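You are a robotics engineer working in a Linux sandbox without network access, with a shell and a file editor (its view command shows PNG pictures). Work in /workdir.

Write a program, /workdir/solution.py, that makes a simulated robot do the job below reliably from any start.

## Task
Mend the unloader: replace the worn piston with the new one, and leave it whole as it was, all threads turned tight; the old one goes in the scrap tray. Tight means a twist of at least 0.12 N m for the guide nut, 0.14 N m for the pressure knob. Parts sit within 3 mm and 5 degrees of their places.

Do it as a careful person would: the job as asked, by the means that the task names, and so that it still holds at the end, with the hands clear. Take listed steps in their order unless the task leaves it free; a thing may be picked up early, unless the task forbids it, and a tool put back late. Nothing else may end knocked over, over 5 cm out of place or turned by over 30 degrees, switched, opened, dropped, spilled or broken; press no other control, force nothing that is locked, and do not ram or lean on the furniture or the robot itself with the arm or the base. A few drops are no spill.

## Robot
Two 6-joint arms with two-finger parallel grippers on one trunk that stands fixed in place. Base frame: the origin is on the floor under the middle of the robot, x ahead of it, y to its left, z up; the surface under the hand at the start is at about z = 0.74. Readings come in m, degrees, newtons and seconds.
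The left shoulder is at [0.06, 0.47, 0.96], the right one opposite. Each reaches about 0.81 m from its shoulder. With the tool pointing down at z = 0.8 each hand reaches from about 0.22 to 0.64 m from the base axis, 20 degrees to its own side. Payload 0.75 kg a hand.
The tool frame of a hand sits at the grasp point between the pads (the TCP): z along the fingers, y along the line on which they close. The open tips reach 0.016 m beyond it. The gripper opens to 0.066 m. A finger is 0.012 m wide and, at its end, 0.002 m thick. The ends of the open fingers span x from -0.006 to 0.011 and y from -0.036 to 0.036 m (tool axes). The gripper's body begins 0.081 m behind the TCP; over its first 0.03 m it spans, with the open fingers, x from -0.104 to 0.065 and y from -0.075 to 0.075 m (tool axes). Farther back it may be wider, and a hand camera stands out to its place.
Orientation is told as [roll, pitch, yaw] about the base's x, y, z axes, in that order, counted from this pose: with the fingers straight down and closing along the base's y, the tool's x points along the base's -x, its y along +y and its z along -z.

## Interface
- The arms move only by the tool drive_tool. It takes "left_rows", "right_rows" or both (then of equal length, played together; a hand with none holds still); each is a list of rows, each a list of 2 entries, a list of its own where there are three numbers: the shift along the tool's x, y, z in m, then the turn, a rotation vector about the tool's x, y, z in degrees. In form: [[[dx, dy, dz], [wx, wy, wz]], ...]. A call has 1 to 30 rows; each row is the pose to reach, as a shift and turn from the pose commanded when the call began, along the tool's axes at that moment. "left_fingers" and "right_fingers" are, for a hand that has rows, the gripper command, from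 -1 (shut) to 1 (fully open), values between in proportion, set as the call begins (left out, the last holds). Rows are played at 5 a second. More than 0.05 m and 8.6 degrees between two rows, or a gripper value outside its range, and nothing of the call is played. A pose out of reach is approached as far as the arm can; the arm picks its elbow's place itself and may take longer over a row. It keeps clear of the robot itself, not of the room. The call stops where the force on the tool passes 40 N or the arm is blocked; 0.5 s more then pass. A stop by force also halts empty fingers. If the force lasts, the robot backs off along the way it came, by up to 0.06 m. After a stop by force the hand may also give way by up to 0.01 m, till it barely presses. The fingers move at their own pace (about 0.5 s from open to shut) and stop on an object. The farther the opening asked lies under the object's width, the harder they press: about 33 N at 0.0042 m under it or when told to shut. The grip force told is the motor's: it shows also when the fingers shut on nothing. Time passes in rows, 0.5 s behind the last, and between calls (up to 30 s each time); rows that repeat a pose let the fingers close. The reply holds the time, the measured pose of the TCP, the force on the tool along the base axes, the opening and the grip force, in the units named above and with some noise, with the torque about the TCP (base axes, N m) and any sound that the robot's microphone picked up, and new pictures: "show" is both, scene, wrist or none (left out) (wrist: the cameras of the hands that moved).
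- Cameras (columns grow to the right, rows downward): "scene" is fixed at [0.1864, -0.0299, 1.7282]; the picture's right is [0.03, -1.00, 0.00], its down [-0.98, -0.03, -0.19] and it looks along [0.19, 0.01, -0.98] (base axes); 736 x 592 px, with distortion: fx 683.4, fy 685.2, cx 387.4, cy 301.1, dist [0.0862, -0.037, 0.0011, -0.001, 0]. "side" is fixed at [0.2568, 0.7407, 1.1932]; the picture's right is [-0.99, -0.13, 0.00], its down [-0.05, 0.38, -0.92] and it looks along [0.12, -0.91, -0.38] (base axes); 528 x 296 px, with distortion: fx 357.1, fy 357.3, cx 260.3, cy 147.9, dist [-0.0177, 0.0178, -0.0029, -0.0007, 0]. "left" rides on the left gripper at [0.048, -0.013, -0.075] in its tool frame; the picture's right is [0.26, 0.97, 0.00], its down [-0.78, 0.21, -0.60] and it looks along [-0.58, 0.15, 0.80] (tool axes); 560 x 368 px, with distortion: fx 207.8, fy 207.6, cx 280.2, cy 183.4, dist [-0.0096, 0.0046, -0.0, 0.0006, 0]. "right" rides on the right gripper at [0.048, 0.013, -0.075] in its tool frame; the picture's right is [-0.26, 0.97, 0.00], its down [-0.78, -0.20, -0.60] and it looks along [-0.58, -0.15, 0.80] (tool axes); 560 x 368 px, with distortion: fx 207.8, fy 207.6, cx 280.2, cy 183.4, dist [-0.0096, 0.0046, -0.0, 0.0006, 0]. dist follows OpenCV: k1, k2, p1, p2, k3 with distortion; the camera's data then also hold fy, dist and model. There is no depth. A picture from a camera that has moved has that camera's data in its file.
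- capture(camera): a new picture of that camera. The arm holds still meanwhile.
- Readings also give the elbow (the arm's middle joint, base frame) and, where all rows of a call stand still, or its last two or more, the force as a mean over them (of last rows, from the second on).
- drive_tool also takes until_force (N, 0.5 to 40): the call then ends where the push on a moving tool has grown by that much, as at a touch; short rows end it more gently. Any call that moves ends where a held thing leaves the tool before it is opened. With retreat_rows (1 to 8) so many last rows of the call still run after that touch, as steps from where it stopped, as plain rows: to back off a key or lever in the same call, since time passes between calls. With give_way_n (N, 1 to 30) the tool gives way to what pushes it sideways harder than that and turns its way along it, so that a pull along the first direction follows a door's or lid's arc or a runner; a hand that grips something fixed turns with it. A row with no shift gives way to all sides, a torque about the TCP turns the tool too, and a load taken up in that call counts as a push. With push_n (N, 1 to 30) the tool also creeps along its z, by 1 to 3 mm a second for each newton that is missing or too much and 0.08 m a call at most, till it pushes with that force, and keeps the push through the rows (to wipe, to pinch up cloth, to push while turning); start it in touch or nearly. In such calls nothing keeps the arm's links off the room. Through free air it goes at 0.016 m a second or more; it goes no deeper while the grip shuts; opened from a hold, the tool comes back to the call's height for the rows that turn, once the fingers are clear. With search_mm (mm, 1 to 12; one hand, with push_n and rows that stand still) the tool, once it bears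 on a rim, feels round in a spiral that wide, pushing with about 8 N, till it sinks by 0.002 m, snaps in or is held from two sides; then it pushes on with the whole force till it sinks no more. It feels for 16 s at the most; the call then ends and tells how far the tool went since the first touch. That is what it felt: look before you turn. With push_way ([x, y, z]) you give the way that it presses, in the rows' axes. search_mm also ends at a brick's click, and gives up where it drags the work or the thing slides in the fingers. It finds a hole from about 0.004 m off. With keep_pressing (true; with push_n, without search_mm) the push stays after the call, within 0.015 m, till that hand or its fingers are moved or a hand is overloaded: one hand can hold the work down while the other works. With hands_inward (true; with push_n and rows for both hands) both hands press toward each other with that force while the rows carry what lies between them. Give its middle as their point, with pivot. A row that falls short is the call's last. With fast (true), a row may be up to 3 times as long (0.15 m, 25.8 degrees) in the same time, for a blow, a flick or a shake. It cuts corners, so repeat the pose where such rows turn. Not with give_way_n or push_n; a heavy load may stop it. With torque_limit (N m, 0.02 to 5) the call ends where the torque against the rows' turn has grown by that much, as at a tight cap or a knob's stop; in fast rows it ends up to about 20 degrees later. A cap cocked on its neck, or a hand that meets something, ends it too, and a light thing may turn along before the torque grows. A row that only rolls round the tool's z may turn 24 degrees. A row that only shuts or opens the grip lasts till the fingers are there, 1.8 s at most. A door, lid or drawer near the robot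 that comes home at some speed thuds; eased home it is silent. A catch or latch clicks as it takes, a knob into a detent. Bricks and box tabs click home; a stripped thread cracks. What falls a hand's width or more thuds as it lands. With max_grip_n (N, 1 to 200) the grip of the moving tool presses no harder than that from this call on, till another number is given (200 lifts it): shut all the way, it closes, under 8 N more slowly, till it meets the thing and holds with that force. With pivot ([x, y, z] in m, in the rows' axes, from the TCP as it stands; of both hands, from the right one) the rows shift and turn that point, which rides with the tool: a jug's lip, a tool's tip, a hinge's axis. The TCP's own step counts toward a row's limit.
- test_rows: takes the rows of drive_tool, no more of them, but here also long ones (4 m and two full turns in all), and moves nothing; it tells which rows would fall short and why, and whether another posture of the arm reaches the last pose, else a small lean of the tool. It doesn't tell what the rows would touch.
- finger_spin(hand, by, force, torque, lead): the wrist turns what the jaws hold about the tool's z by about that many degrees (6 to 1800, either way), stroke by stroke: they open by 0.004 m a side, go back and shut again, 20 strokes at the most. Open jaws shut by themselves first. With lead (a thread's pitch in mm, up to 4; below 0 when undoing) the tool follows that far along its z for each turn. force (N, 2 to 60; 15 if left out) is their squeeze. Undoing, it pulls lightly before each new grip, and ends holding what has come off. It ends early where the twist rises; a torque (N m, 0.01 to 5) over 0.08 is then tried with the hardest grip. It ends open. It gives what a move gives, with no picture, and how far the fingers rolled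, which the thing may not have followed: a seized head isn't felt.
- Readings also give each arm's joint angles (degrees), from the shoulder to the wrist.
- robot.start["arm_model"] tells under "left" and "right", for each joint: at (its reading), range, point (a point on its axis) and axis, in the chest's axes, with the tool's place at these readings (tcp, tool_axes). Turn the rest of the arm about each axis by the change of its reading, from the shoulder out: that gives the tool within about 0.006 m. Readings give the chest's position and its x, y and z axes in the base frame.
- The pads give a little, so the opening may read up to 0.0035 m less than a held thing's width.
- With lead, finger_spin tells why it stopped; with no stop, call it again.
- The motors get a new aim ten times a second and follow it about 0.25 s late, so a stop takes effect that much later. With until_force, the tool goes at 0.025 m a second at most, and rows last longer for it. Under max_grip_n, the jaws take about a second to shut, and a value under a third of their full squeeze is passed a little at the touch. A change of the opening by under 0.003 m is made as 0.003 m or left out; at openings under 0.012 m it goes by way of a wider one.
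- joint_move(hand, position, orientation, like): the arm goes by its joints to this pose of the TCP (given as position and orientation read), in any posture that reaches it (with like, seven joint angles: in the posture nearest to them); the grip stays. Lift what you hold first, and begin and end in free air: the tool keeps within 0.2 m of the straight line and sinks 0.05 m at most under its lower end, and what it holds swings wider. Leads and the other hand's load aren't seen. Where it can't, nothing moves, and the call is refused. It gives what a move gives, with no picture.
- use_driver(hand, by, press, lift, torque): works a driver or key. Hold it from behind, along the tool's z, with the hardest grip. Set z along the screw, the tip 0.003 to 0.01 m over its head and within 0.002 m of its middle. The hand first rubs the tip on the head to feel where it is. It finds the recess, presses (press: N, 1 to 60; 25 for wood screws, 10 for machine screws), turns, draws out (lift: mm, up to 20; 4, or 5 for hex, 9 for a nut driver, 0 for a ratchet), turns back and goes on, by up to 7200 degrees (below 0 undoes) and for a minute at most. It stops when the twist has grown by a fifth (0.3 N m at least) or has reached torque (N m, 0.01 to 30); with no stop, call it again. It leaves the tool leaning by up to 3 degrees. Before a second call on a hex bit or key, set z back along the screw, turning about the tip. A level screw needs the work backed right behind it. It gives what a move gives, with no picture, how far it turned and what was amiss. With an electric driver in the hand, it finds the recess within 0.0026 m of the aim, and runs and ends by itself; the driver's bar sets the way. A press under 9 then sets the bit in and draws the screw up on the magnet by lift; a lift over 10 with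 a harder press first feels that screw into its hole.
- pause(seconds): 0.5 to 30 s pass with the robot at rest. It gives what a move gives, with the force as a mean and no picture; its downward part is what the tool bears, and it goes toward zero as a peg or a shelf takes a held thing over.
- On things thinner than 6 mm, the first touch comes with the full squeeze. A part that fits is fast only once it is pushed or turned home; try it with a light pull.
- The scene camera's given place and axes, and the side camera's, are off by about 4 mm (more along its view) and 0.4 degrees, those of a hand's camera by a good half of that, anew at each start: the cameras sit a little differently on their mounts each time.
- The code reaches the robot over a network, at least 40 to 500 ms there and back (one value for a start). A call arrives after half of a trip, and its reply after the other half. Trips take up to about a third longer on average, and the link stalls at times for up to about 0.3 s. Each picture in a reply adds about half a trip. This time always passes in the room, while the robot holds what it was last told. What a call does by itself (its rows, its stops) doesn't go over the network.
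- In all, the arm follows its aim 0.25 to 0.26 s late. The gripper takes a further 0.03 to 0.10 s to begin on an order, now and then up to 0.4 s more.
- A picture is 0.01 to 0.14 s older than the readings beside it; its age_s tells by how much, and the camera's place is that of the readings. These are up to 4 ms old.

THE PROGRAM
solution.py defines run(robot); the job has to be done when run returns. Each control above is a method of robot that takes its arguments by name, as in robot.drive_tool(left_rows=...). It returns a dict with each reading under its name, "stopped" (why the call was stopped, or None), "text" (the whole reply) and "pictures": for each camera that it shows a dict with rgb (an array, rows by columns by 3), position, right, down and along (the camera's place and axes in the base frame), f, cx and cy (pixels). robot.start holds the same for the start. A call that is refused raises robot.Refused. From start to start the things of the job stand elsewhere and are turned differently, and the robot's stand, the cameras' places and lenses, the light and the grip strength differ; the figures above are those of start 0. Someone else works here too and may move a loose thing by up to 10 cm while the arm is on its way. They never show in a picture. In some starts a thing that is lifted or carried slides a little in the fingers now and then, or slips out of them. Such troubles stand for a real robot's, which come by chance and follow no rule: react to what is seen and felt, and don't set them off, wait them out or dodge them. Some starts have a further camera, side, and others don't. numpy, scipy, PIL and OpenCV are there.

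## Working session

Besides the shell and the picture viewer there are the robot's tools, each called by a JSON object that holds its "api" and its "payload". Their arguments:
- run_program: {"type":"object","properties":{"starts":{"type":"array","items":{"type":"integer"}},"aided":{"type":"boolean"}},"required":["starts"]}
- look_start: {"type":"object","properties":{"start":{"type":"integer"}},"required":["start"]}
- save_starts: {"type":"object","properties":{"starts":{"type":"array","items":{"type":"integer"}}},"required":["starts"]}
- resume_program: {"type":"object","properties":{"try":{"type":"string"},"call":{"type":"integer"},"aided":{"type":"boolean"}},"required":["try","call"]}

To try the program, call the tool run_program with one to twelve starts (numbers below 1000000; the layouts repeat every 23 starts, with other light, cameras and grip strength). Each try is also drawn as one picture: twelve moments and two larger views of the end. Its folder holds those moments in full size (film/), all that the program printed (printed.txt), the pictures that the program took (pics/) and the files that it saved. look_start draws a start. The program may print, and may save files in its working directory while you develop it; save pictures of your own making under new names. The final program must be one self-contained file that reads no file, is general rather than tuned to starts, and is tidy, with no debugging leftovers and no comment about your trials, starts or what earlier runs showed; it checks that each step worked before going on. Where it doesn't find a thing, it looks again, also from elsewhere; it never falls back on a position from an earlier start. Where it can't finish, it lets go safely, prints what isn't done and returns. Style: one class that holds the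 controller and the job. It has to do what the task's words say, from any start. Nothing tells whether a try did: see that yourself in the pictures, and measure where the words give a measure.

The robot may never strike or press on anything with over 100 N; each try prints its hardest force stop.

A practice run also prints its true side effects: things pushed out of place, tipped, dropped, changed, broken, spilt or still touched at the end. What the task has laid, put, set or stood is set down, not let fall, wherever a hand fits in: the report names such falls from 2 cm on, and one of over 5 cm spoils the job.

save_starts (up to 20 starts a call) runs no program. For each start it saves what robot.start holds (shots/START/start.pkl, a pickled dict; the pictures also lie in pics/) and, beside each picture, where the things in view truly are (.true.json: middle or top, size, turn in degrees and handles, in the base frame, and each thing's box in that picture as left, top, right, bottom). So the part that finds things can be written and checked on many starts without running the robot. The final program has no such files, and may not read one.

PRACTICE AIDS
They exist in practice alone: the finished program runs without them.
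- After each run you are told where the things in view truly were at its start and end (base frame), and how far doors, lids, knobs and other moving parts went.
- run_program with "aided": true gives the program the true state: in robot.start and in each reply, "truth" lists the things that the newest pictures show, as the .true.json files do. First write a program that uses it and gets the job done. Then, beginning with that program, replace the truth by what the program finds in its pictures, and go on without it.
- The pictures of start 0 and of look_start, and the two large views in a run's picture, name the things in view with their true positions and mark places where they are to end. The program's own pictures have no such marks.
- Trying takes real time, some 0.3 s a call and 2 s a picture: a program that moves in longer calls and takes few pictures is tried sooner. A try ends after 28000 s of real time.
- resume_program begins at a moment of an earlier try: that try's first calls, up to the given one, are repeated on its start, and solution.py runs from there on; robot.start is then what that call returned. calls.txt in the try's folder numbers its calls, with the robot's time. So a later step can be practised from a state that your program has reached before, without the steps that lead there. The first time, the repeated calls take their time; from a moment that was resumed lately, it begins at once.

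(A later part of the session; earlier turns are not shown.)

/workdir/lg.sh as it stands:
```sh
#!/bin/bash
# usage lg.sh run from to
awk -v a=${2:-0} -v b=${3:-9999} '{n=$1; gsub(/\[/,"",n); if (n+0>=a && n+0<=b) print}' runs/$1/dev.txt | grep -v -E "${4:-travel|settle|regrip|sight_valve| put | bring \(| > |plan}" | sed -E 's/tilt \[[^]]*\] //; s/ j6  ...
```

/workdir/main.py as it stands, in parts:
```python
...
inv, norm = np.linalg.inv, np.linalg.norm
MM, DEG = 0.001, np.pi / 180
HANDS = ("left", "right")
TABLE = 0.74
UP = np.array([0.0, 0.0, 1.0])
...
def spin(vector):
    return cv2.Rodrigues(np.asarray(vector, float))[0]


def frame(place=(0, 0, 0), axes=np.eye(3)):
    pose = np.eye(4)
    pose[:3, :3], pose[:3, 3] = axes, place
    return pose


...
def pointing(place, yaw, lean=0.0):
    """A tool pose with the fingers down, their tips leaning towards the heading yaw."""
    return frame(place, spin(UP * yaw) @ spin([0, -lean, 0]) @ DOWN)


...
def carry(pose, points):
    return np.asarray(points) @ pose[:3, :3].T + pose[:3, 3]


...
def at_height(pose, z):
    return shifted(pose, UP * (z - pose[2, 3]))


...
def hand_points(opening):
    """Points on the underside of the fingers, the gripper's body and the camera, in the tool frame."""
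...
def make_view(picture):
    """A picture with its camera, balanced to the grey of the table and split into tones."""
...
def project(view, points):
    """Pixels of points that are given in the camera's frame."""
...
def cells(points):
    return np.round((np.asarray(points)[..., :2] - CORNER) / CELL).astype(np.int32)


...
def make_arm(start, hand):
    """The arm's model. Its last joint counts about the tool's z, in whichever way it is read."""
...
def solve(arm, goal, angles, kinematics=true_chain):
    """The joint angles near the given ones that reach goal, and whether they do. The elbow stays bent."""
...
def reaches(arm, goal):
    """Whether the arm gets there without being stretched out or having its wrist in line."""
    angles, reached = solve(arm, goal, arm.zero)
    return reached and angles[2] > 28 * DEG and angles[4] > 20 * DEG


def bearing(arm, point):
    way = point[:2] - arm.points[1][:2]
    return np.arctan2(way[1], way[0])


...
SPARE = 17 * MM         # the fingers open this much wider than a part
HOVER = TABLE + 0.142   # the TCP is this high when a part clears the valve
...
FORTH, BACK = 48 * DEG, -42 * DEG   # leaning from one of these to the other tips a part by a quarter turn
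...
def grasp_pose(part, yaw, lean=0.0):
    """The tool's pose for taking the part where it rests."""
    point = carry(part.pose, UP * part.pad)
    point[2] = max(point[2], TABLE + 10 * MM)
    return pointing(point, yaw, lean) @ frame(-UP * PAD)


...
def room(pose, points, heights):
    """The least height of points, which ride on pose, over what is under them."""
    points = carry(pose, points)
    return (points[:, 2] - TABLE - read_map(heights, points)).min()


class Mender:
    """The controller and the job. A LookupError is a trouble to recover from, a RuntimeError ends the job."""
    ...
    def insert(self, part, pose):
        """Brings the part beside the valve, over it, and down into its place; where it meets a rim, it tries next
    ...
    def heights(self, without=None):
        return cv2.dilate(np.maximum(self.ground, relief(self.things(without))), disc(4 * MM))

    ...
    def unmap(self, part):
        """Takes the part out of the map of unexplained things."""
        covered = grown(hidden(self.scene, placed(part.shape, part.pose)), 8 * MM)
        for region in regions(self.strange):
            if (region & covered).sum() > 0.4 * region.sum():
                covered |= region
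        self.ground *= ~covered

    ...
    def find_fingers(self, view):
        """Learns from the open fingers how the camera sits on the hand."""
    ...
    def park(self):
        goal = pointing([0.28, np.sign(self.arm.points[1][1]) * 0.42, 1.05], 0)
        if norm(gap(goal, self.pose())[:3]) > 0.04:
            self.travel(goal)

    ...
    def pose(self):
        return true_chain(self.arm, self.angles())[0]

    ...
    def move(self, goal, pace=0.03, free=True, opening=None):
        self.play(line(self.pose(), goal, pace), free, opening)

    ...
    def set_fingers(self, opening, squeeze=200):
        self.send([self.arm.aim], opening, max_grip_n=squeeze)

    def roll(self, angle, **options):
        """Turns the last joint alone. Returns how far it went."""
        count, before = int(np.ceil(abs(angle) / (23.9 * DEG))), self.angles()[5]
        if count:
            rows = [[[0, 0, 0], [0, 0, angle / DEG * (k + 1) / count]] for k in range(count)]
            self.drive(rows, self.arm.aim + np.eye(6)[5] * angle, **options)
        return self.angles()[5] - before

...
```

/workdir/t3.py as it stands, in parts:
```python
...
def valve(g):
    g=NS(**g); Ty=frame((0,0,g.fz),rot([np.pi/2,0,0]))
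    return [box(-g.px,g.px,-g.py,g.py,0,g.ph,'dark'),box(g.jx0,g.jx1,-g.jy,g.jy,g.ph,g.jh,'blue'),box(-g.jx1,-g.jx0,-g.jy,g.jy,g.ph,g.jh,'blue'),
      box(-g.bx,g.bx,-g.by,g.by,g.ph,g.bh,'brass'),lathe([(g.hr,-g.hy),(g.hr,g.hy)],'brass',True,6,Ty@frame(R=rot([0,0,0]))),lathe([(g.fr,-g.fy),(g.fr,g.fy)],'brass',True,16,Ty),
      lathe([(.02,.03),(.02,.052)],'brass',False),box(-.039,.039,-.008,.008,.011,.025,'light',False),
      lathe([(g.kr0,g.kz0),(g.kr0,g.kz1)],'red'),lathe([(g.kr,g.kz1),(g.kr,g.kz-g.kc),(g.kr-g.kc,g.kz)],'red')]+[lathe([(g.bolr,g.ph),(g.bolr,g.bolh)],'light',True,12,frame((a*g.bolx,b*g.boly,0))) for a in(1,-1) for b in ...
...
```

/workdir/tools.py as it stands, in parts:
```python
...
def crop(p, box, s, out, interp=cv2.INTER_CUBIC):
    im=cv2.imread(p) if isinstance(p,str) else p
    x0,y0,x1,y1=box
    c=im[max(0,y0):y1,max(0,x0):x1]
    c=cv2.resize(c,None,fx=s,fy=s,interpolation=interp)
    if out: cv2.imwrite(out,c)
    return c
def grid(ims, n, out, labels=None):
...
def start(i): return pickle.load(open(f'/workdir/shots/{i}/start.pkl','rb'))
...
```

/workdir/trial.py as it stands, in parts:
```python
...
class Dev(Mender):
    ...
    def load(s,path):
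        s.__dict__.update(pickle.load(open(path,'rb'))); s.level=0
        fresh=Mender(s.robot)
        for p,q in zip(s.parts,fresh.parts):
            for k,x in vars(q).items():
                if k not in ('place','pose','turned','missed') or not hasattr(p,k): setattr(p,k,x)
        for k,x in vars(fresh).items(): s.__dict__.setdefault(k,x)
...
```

{"api": "run_program", "payload": {"starts": [1,7], "aided": true}}

```text
start 1: the program ran to its end; ended at 467 s after 282 calls; force stops 0; side effects: none; picture: runs/026_start1/film.png
truly, at the start (base frame, m): new piston middle [0.401, 0.036, 0.772], turned 138.0 degrees; pressure knob middle [0.44, 0.13, 0.825], turned -90.0 degrees; scrap tray top [0.414, 0.326, 0.744], turned -60.0 degrees; piston collar middle [0.38, -0.035, 0.747], turned -90.0 degrees; brush strip middle [0.41, -0.212, 0.758], turned 0.0 degrees; scrap tray middle [0.414, 0.326, 0.753], turned -60.0 degrees; brush strip middle [0.41, -0.262, 0.758], turned 0.0 degrees; leaflet middle [0.648, 0.09, 0.873], turned -89.0 degrees; brush strip middle [0.41, -0.312, 0.758], turned 0.0 degrees; brush strip middle [0.41, -0.362, 0.758], turned 0.0 degrees
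truly, at the end (base frame, m): new piston middle [0.44, 0.13, 0.812], turned 149.0 degrees; valve spring middle [0.326, 0.047, 0.756], turned -118.0 degrees; guide nut middle [0.274, 0.281, 0.752], turned 28.0 degrees; pressure knob middle [0.315, 0.125, 0.773], turned 93.0 degrees; worn piston middle [0.411, 0.326, 0.776], turned -32.0 degrees; scrap tray top [0.414, 0.326, 0.744], turned -60.0 degrees; brush strip middle [0.41, -0.362, 0.758], turned 0.0 degrees; brush strip middle [0.41, -0.312, 0.758], turned 0.0 degrees; scrap tray middle [0.414, 0.326, 0.753], turned -60.0 degrees; brush strip middle [0.41, -0.262, 0.758], turned 0.0 degrees; brush strip middle [0.41, -0.212, 0.758], turned 0.0 degrees
Trouble: the guide nut slipped out of the fingers.
Stopped: the guide nut did not get to the valve. Not done: fit the guide nut, fit the spring, fit the pressure knob, check the result.

start 7: the program ran to its end; ended at 352 s after 166 calls; force stops 0; side effects: none; picture: runs/026_start7/film.png
truly, at the start (base frame, m): new piston middle [0.389, 0.147, 0.772], turned -38.0 degrees; pressure knob middle [0.49, 0.08, 0.825], turned -90.0 degrees; scrap tray top [0.419, 0.246, 0.744], turned -89.0 degrees; scrap tray middle [0.419, 0.246, 0.753], turned -89.0 degrees; piston collar middle [0.43, -0.085, 0.747], turned -90.0 degrees; brush strip middle [0.46, -0.262, 0.758], turned 0.0 degrees; brush strip middle [0.46, -0.312, 0.758], turned 0.0 degrees
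truly, at the end (base frame, m): new piston middle [0.49, 0.08, 0.812], turned -36.0 degrees; valve spring middle [0.381, -0.011, 0.756], turned -104.0 degrees; guide nut middle [0.303, 0.153, 0.752], turned 12.0 degrees; pressure knob middle [0.365, 0.069, 0.773], turned 98.0 degrees; worn piston middle [0.419, 0.247, 0.776], turned -80.0 degrees; scrap tray top [0.419, 0.246, 0.744], turned -89.0 degrees; brush strip middle [0.46, -0.412, 0.758], turned 0.0 degrees; brush strip middle [0.46, -0.362, 0.758], turned 0.0 degrees; brush strip middle [0.46, -0.312, 0.758], turned 0.0 degrees; scrap tray middle [0.419, 0.246, 0.753], turned -89.0 degrees; brush strip middle [0.46, -0.262, 0.758], turned 0.0 degrees
Trouble: the guide nut slipped out of the fingers.
Stopped: no hand can take the guide nut to the valve. Not done: fit the guide nut, fit the spring, fit the pressure knob, check the result.
```

```bash
cd /workdir; grep -n "DROP" runs/026_*/dev.txt; n=$(grep DROP runs/026_start1/dev.txt | head -1 | sed -E 's/\[([0-9]+).*/\1/'); ./lg.sh 026_start1 $n $((n+50)) "travel|settle|regrip|sight_valve| bring \(| > |lift|sink" 200;  n=$(grep DROP runs/026_start7/dev.txt | head -1 | sed -E 's/\[([0-9]+).*/\1/'); ./lg.sh 026_start7 $n $((n+50)) "travel|settle|regrip|sight_valve| bring \(| > |lift|sink" 200
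```

```text
runs/026_start1/dev.txt:135:[169 302s]      ## DROP guide nut foot [-28.6  19.7 114.9]
runs/026_start7/dev.txt:128:[156 329s]     ## DROP guide nut foot [-182.8   56.2   26. ]
[169 302s] ## DROP guide nut foot [-28.6 19.7 114.9]
[171 304s] !! insert LookupError('the guide nut slipped out of the fingers') tcp [-26.5 17.6 136.7] yaw -42 open 0.0/23N Fz 1
[171 304s] !! put LookupError('the guide nut slipped out of the fingers') tcp [-26.5 17.6 136.7] yaw -42 open 0.0/23N Fz 1
[171 304s] !! bring LookupError('the guide nut slipped out of the fingers') tcp [-26.5 17.6 136.7] yaw -42 open 0.0/23N Fz 1
[171 304s] !! fit_part LookupError('the guide nut slipped out of the fingers') tcp [-26.5 17.6 136.7] yaw -42 open 0.0/23N Fz 1
[174 310s] survey tray [-25.9 197. ] true [-26. 196.] ya pres[-125. -5.] yaw 93.0 tilt 0 z [ 0. 66.]; spri[-114. -83.] yaw -118.0 tilt 0 z [ 0. 32.]; guid[-119. 82.] yaw -173.0 tilt 90 z [-6. 30.]; wo
[176 314s] examine (2) = True est [-117.7 73.8 12.7] yaw 94 tilt 92.4 true [-119. 82.] yaw -173.0 tilt 90 z [-6. 30.]
[176 314s] search (2) est [-117.7 73.8 12.7] yaw 94 tilt 92.4 true [-119. 82.] yaw -173.0 tilt 90 z [-6. 30.]
[176 314s] plan (0) = left lean 0>0 yaw 95 table [280. 276. 740.] tcp [-140.7 111.1 98.6] yaw -44 open 65.5/0N Fz 1
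[179 322s] locate (1) est [-118.5 74.7 11.4] yaw 96 tilt 91.5 true [-119. 82.] yaw -173.0 tilt 90 z [-6. 30.]
[179 322s] plan (0) = left lean 0>0 yaw 97 table [280. 276. 740.] tcp [-119.4 88.4 56.9] yaw 95 open 40.7/0N Fz 0
[182 325s] check_hold (1) = fit n44 0.73 x[ 0.7 -0.3 -0.1 0. 0. -0. ] est [-118.2 74.6 10.7] yaw 97 tilt 91.5 true [-120. 82.] yaw -173.0 tilt 90 z [-6. 30.]
[184 328s] check_hold (1) = fit n44 0.75 x[-0.2 0. -0.1 -0. 0.1 -0. ] est [-117.1 73.6 41.5] yaw 97 tilt 91.6 true [-119. 81.] yaw -173.0 tilt 90 z [24. 60.]
[184 328s] pick (5) tcp [-119.2 87.8 50.6] yaw 97 open 26.6/30N Fz -0
[188 338s] check_hold (1) = fit n43 0.75 x[-0.1 -0.1 0.1 0. 0.1 -0. ] est [-169.2 158.2 59.4] yaw -62 tilt 90.0 true [-166. 151.] yaw 27.0 tilt 88 z [42. 79.]
[191 343s] put (7) tcp [-162. 147.5 23.4] yaw -61 open 40.7/0N Fz 0
[191 343s] plan (0) = left lean 0>0 yaw -61 table [280. 276. 740.] tcp [-162. 147.5 23.4] yaw -61 open 40.7/0N Fz 0
[193 346s] locate (1) est [-170.9 158.8 13.4] yaw -62 tilt 89.2 true [-166. 152.] yaw 28.0 tilt 90 z [-6. 30.]
[193 346s] plan (0) = left lean 0>0 yaw -62 table [280. 276. 740.] tcp [-164. 147.2 55.9] yaw -61 open 40.7/0N Fz -0
[196 349s] check_hold (1) = fit n48 0.72 x[ 1.6 -0.3 -0.2 0. 0. -0. ] est [-171.1 158.9 11.7] yaw -62 tilt 89.2 true [-167. 152.] yaw 28.0 tilt 90 z [-6. 30.]
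[198 352s] check_hold (1) = fit n47 0.70 x[-0. -0.1 -0.1 -0. 0.1 -0. ] est [-171.2 158.5 41.7] yaw -62 tilt 89.5 true [-167. 151.] yaw 28.0 tilt 90 z [24. 60.]
[198 352s] pick (5) tcp [-163.3 144.8 51.9] yaw -62 open 26.6/30N Fz -1
[200 354s] check_hold (1) = fit n47 0.71 x[-0.1 -0.1 -0. -0. 0.1 -0. ] est [-169. 159.5 59.1] yaw -61 tilt 90.2 true [-165. 152.] yaw 29.0 tilt 91 z [41. 77.]
[203 359s] put (5) tcp [-161.7 145.2 22.7] yaw -62 open 40.7/0N Fz 1
[203 359s] plan (0) = left lean 0>0 yaw -61 table [280. 276. 740.] tcp [-161.7 145.2 22.7] yaw -62 open 40.7/0N Fz 1
[205 361s] locate (1) est [-170.2 157.9 13.5] yaw -60 tilt 89.1 true [-165. 152.] yaw 28.0 tilt 90 z [-6. 30.]
[205 361s] plan (0) = left lean 0>0 yaw -60 table [280. 276. 740.] tcp [-162.6 145.2 54.5] yaw -62 open 40.7/0N Fz -3
[209 366s] check_hold (1) = fit n42 0.66 x[ 0.5 -0.8 -0. 0. 0. 0. ] est [-170.7 157.7 13. ] yaw -60 tilt 89.1 true [-166. 150.] yaw 29.0 tilt 90 z [-6. 30.]
[211 369s] check_hold (1) = fit n47 0.72 x[-0. -0. -0. -0. 0.1 -0. ] est [-171. 157.4 41.3] yaw -61 tilt 89.3 true [-166. 150.] yaw 29.0 tilt 90 z [22. 59.]
[211 369s] pick (6) tcp [-162.5 144.2 50.3] yaw -61 open 26.6/30N Fz -1
[213 371s] check_hold (1) = fit n46 0.72 x[ 0.1 -0.1 0.1 -0. 0. -0. ] est [-170.5 159.7 58.4] yaw -62 tilt 89.9 true [-166. 152.] yaw 28.0 tilt 90 z [40. 76.]
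[216 376s] put (5) tcp [-160. 144.4 22.1] yaw -62 open 40.7/0N Fz -1
[216 376s] plan (0) = left lean 0>0 yaw -61 table [280. 276. 740.] tcp [-160. 144.4 22.1] yaw -62 open 40.7/0N Fz -1
[218 378s] locate (1) est [-168.4 157. 13.5] yaw -62 tilt 89.3 true [-164. 150.] yaw 28.0 tilt 90 z [-6. 30.]
[218 378s] plan (0) = left lean 0>0 yaw -62 table [280. 276. 740.] tcp [-160. 144. 55.3] yaw -61 open 40.7/0N Fz -1
[156 329s] ## DROP guide nut foot [-182.8 56.2 26. ]
[158 331s] !! pick LookupError('the guide nut slipped out of the fingers') tcp [-183.2 56.9 49.1] yaw -53 open 0.0/24N Fz -1
[158 331s] !! bring LookupError('the guide nut slipped out of the fingers') tcp [-183.2 56.9 49.1] yaw -53 open 0.0/24N Fz -1
[158 331s] !! fit_part LookupError('the guide nut slipped out of the fingers') tcp [-183.2 56.9 49.1] yaw -53 open 0.0/24N Fz -1
[162 340s] survey tray [-70.5 168.5] true [-71. 166.] ya pres[-125. -11.] yaw 98.0 tilt 0 z [ 0. 66.]; spri[-109. -91.] yaw -104.0 tilt 0 z [ 0. 32.]; guid[-187. 73.] yaw 12.0 tilt 90 z [-6. 30.]; wor
[164 345s] examine (2) = True est [-184.7 65.4 12.9] yaw 101 tilt 91.5 true [-187. 73.] yaw 12.0 tilt 90 z [-6. 30.]
[164 345s] search (2) est [-184.7 65.4 12.9] yaw 101 tilt 91.5 true [-187. 73.] yaw 12.0 tilt 90 z [-6. 30.]
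[164 345s] !! plan RuntimeError('no hand can take the guide nut to the valve') tcp [-208.8 100.7 100.1] yaw -52 open 66.1/0N Fz 0
[164 345s] !! bring RuntimeError('no hand can take the guide nut to the valve') tcp [-208.8 100.7 100.1] yaw -52 open 66.1/0N Fz 0
[164 345s] !! fit_part RuntimeError('no hand can take the guide nut to the valve') tcp [-208.8 100.7 100.1] yaw -52 open 66.1/0N Fz 0
[166 352s] end real 433
```

```bash
cd /workdir; cat > t19.py <<'EOF'
from main import *
import pickle
np.set_printoptions(precision=1,suppress=True,linewidth=200)
st=pickle.load(open('shots/1/start.pkl','rb'))
arm=make_arm(st,'left')
print(np.degrees(arm.limits).T, np.degrees(arm.zero)); print(arm.points*1000); print(arm.axes)
b=-45*DEG
for lean in (48,40,30,-25,-35,-42):
    print('lean',lean,' yaw rel:',' '.join('%4d'%y for y in range(-180,180,20)))
    for r in (0.3,0.36,0.42,0.48,0.54,0.6):
        p=arm.points[1]+spin(UP*b)[:,0]*r; p[2]=TABLE+.016
        row=[]
        for y in range(-180,180,20):
            g=pointing(p,b+y*DEG,lean*DEG)
            a,ok=solve(arm,g,arm.zero)
            row.append('   '+('#' if reaches(arm,g) and reaches(arm,at_height(g,HOVER)) else 'l' if reaches(arm,g) else 'o' if ok else '.'))
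        print('   r %.2f         '%r,' '.join(row))
EOF
python t19.py
```

```text
[[-175. -104.    2. -175. -105. -175.]
 [ 175.   70.  178.  175.  126.  175.]] [ 17.2   5.6  79.5   0.   95.8 -17.1]
[[  60.   470.1  912.1]
 [  60.   470.1  960.1]
 [ 144.5  444.  1252.9]
 [ 334.8  385.1 1270. ]
 [ 430.1  355.7 1278.6]
 [ 428.6  356.1 1173.8]]
[[ 0.   0.  -1. ]
 [ 0.3  1.   0. ]
 [ 0.3  1.   0. ]
 [-1.   0.3 -0.1]
 [ 0.3  1.  -0. ]
 [-0.   0.  -1. ]]
lean 48  yaw rel: -180 -160 -140 -120 -100  -80  -60  -40  -20    0   20   40   60   80  100  120  140  160
   r 0.30             .    .    .    #    #    #    #    .    .    o    .    .    #    #    #    #    #    #
   r 0.36             .    .    .    #    #    #    #    #    .    o    .    #    #    #    #    #    #    #
   r 0.42             .    .    .    #    #    #    #    #    #    o    #    #    #    #    #    #    #    #
   r 0.48             .    .    .    .    #    #    #    #    #    o    #    #    #    #    #    .    .    .
   r 0.54             .    .    .    .    .    #    #    #    #    o    #    #    #    #    .    .    .    .
   r 0.60             .    .    .    .    .    .    #    #    o    o    o    #    #    .    .    .    .    .
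lean 40  yaw rel: -180 -160 -140 -120 -100  -80  -60  -40  -20    0   20   40   60   80  100  120  140  160
   r 0.30             .    .    .    #    #    #    #    #    .    o    .    #    #    #    #    #    #    #
   r 0.36             .    .    .    #    #    #    #    #    l    o    l    #    #    #    #    #    #    #
   r 0.42             .    .    .    #    #    #    #    #    l    o    l    #    #    #    #    #    #    #
   r 0.48             .    .    .    #    #    #    #    #    o    o    o    #    #    #    #    #    .    .
   r 0.54             .    .    .    .    #    #    #    #    o    o    o    #    #    #    #    .    .    .
   r 0.60             .    .    .    .    .    .    #    #    o    o    o    #    #    .    .    .    .    .
lean 30  yaw rel: -180 -160 -140 -120 -100  -80  -60  -40  -20    0   20   40   60   80  100  120  140  160
   r 0.30             .    .    .    #    #    #    #    #    #    o    #    #    #    #    #    #    #    #
   r 0.36             .    .    .    #    #    #    #    #    o    o    o    #    #    #    #    #    #    #
   r 0.42             .    .    .    #    #    #    #    #    o    o    o    #    #    #    #    #    #    #
   r 0.48             .    .    .    #    #    #    #    #    o    o    o    #    #    #    #    #    #    #
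   r 0.54             .    .    .    .    #    #    #    #    o    o    o    #    #    #    #    .    .    .
   r 0.60             .    .    .    .    .    .    #    #    #    #    #    #    #    .    .    .    .    .
lean -25  yaw rel: -180 -160 -140 -120 -100  -80  -60  -40  -20    0   20   40   60   80  100  120  140  160
   r 0.30             .    .    .    #    #    #    #    #    #    #    #    #    #    #    #    #    o    o
   r 0.36             .    .    .    #    #    #    #    #    #    #    #    #    #    #    #    #    #    o
   r 0.42             .    .    .    #    #    #    #    #    #    #    #    #    #    #    #    #    #    o
   r 0.48             .    .    .    #    #    #    #    #    #    #    #    #    #    #    #    #    #    o
   r 0.54             .    .    .    #    #    #    #    .    .    .    .    .    #    #    #    #    #    #
   r 0.60             .    .    .    #    .    .    .    .    .    .    .    .    .    .    .    #    #    #
lean -35  yaw rel: -180 -160 -140 -120 -100  -80  -60  -40  -20    0   20   40   60   80  100  120  140  160
   r 0.30             .    .    .    #    #    #    #    #    #    #    #    #    #    #    #    #    #    #
   r 0.36             .    o    .    #    #    #    #    #    #    #    #    #    #    #    #    #    #    #
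   r 0.42             .    o    .    #    #    #    #    #    #    #    #    #    #    #    #    #    #    o
   r 0.48             .    .    .    #    #    #    #    #    .    .    .    #    #    #    #    #    #    o
   r 0.54             .    .    .    #    #    #    .    .    .    .    .    .    .    #    #    #    #    o
   r 0.60             .    .    .    #    .    .    .    .    .    .    .    .    .    .    .    #    #    #
lean -42  yaw rel: -180 -160 -140 -120 -100  -80  -60  -40  -20    0   20   40   60   80  100  120  140  160
   r 0.30             .    .    .    #    #    #    #    #    #    #    #    #    #    #    #    #    #    #
   r 0.36             .    .    o    #    #    #    #    #    #    #    #    #    #    #    #    #    #    #
   r 0.42             .    .    o    #    #    #    #    #    #    #    #    #    #    #    #    #    #    l
   r 0.48             .    o    .    #    #    #    #    .    .    .    .    .    #    #    #    #    #    l
   r 0.54             .    o    .    #    #    .    .    .    .    .    .    .    .    .    #    #    #    o
   r 0.60             .    .    .    #    .    .    .    .    .    .    .    .    .    .    .    #    #    o
```

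```bash
cd /workdir; ls runs/026_start1/state* runs/026_start7/state* | grep nut; cat > t20.py <<'EOF'
from main import *
import pickle,sys,glob
np.set_printoptions(precision=1,suppress=True,linewidth=200)
def restore(path,start=1):
    class R: start=pickle.load(open('shots/1/start.pkl','rb'))
    M=Mender(R); M.__dict__.update(pickle.load(open(path,'rb'))); return M
def chart(M,part,name):
    h=M.heights(part); im=cv2.applyColorMap((h/0.12*255).clip(0,255).astype(np.uint8),cv2.COLORMAP_JET)
    im[M.bare&(h==0)]=255
    c=cells(part.pose[:3,3]); cv2.circle(im,(int(c[1]),int(c[0])),3,(0,0,0),-1)
    return im[::-1,::-1]
if __name__=='__main__':
  ims=[]
  for run,n,k in (('026_start1',176,179),('026_start1',193,196),('026_start7',164,None)):
    M=restore(sorted(glob.glob(f'runs/{run}/state*fit_part_guidenut*'))[-1])
    part=M.nut
    part.place='table'
    pos={176:(-117.7,73.8,94),193:(-170.9,158.8,-62),164:(-184.7,65.4,101)}[n]
    part.pose=frame(M.valve[:3,3]+np.r_[pos[:2],12.5]*MM,spin(UP*pos[2]*DEG)@spin([0,np.pi/2,0]))
    if k:
        d=pickle.load(open(f'runs/{run}/view_{k if n==176 else n:03d}.pkl','rb')); part.pose=d['parts'][2][2]
    M.unmap(part); H=M.heights(part); arm=M.arms['left']
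    axis=part.pose[:3,2]; top=np.arctan2(axis[1],axis[0]); print(run,n,'top',np.degrees(top),'bearing',np.degrees(bearing(arm,part.pose[:3,3])))
    pts=hand_points(part.width+SPARE); tips=pts[:,2]>.01
    for yaw,lean in ((top,BACK),(top+np.pi,FORTH)):
        g=grasp_pose(part,yaw,lean)
        print('  ',np.degrees(lean),'room %.0f %.0f'%(room(g,pts[~tips],H)*1e3,room(g,pts[tips],H)*1e3),'flat %.0f'%(room(g,pts[~tips],H*0)*1e3),reaches(arm,g),reaches(arm,at_height(g,HOVER)))
    ims.append(chart(M,part,run))
  from tools import grid
  grid(ims,3,'v/a.png')
EOF
python t20.py
```

```text
runs/026_start1/state_073_take_off_guidenut.pkl
runs/026_start1/state_154_fit_part_guidenut.pkl
runs/026_start1/state_174_fit_part_guidenut.pkl
runs/026_start7/state_067_take_off_guidenut.pkl
runs/026_start7/state_146_fit_part_guidenut.pkl
runs/026_start7/state_162_fit_part_guidenut.pkl
026_start1 176 top 95.14019960198154 bearing -45.44436576547017
   -42.0 room -31 5 flat 9 True True
   48.00000000000001 room -27 0 flat 6 True True
026_start1 193 top -61.42184659025482 bearing -40.85720801507302
   -42.0 room -56 7 flat 10 True True
   48.00000000000001 room -14 2 flat 8 True True
026_start7 164 top 101.0 bearing -52.06121235610172
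   -42.0 room -57 6 flat 9 True True
   48.00000000000001 room -36 0 flat 7 True True
```

View /workdir/v/a.png

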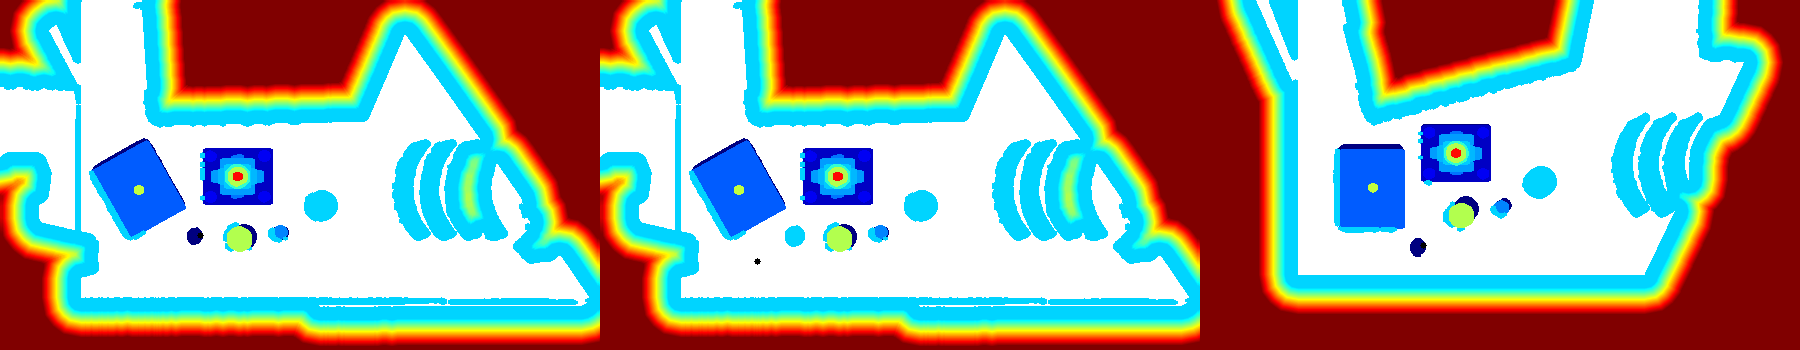

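```bash
cd /workdir; ls runs/026_start1/film | head -20; python - <<'EOF'
from tools import *
import cv2
a=crop('start0/pics/000_side.png',(0,0,528,296),2,None)
f=sorted(glob.glob('runs/026_start1/film/*'))
b=cv2.imread(f[7]); print(b.shape)
grid([a,b],2,'v/a.jpg')
EOF
```

```text
00_0s.png
01_25s.png
02_52s.png
03_79s.png
04_103s.png
05_131s.png
06_167s.png
07_210s.png
08_263s.png
09_310s.png
10_384s.png
11_467s.png
(400, 640, 3)
```

View /workdir/v/a.jpg

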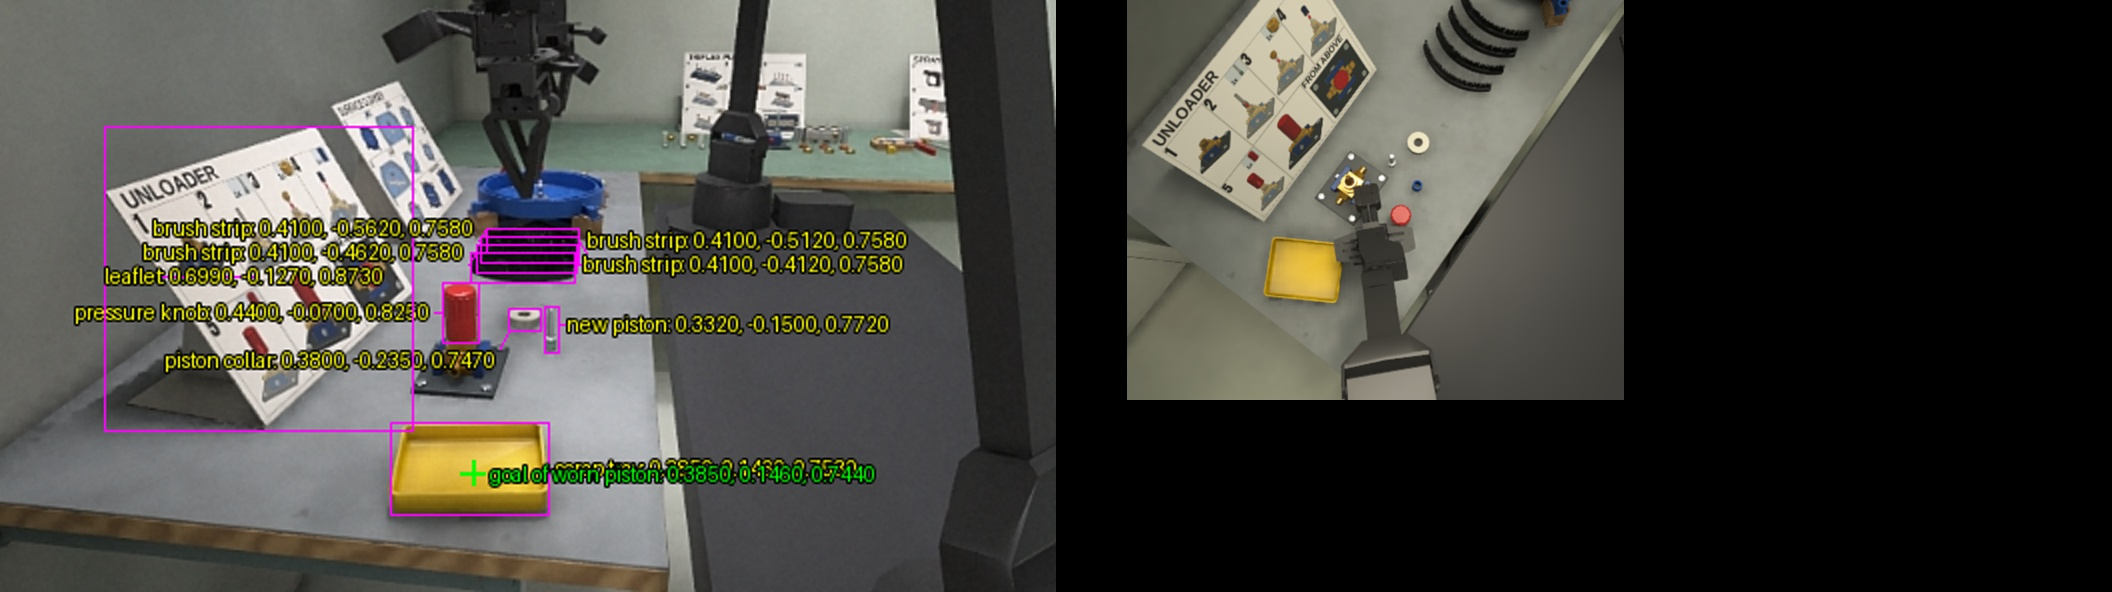

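```bash
cd /workdir; cat > solution.py <<'EOF'
import sys,pickle
sys.path.insert(0,'/workdir')
from main import *
def run(robot):
    s=Mender(robot)
    for s.hand in HANDS: s.find_fingers(make_view(robot.start["pictures"][s.hand]))
    s.hand='right'; s.park(); s.hand='left'; s.park()
    out=[robot.capture(camera='scene')['pictures']['scene']]
    s.move(pointing([.36,.2,1.08],-60*DEG,0))
    s.move(pointing([.34,.02,1.08],-80*DEG,85*DEG))
    for k in range(4):
        out.append((s.pose(),robot.capture(camera='scene')['pictures']['scene'],robot.capture(camera='side')['pictures']['side']))
        s.roll((-90 if k==0 else 180 if k==1 else -45)*DEG); s.set_fingers(.066 if k<1 else .03)
    pickle.dump(out,open('out.pkl','wb'))
EOF
```

```text
(no output)
```

{"api": "run_program", "payload": {"starts": [0]}}

```text
start 0: the program ran to its end; ended at 25 s after 21 calls; force stops 0; side effects: none; picture: runs/027_start0/film.png
truly, at the start (base frame, m): new piston middle [0.332, -0.15, 0.772], turned -164.0 degrees; pressure knob middle [0.44, -0.07, 0.825], turned -90.0 degrees; scrap tray top [0.385, 0.146, 0.744], turned -81.0 degrees; scrap tray middle [0.385, 0.146, 0.753], turned -81.0 degrees; piston collar middle [0.38, -0.235, 0.747], turned -90.0 degrees; brush strip middle [0.41, -0.412, 0.758], turned 0.0 degrees; brush strip middle [0.41, -0.462, 0.758], turned 0.0 degrees; brush strip middle [0.41, -0.512, 0.758], turned 0.0 degrees; leaflet middle [0.699, -0.127, 0.873], turned -98.0 degrees; brush strip middle [0.41, -0.562, 0.758], turned 0.0 degrees
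truly, at the end (base frame, m): new piston middle [0.332, -0.15, 0.772], turned -164.0 degrees; pressure knob middle [0.44, -0.07, 0.825], turned -90.0 degrees; scrap tray top [0.385, 0.146, 0.744], turned -81.0 degrees; brush strip middle [0.41, -0.412, 0.758], turned 0.0 degrees; brush strip middle [0.41, -0.462, 0.758], turned 0.0 degrees; brush strip middle [0.41, -0.512, 0.758], turned 0.0 degrees; brush strip middle [0.41, -0.562, 0.758], turned 0.0 degrees; scrap tray middle [0.385, 0.146, 0.753], turned -81.0 degrees; piston collar middle [0.38, -0.235, 0.747], turned -90.0 degrees
```

```bash
cd /workdir; cat > t21.py <<'EOF'
from main import *
import pickle
from tools import grid
o=pickle.load(open('runs/027_start0/out.pkl','rb'))
ims=[]
for T,P,S in o[1:4]:
    v=make_view(P)
    k=0 if abs(T[2,0])<.5 else 1
    a=np.arange(-130,130,.4); z=np.arange(-260,30,.4); A,Z=np.meshgrid(a,z)
    X=np.zeros(A.shape+(3,)); X[...,k]=A*MM; X[...,2]=Z*MM
    uv=project(v,carry(inv(v.pose)@T,X.reshape(-1,3))).reshape(*A.shape,2).astype(np.float32)
    im=cv2.remap(np.ascontiguousarray(v.rgb[...,::-1]),uv[...,0],uv[...,1],cv2.INTER_CUBIC)
    im=(255*(im/255.)**.55).astype(np.uint8)
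    for zz in range(-260,30,20):
        cv2.putText(im,str(zz),(0,int((zz+260)/.4)+4),0,.4,(0,0,255))
        for aa in range(-120,121,20): cv2.circle(im,(int((aa+130)/.4),int((zz+260)/.4)),1,(0,255,255) if aa else (0,0,255),-1)
    for aa in range(-120,121,20): cv2.putText(im,str(aa),(int((aa+130)/.4)-12,720),0,.4,(0,0,255))
    cv2.putText(im,'xy'[k],(40,20),0,.8,(0,0,255),2); ims.append(im)
grid(ims,3,'v/a.jpg')
EOF
python t21.py
```

```text
(no output)
```

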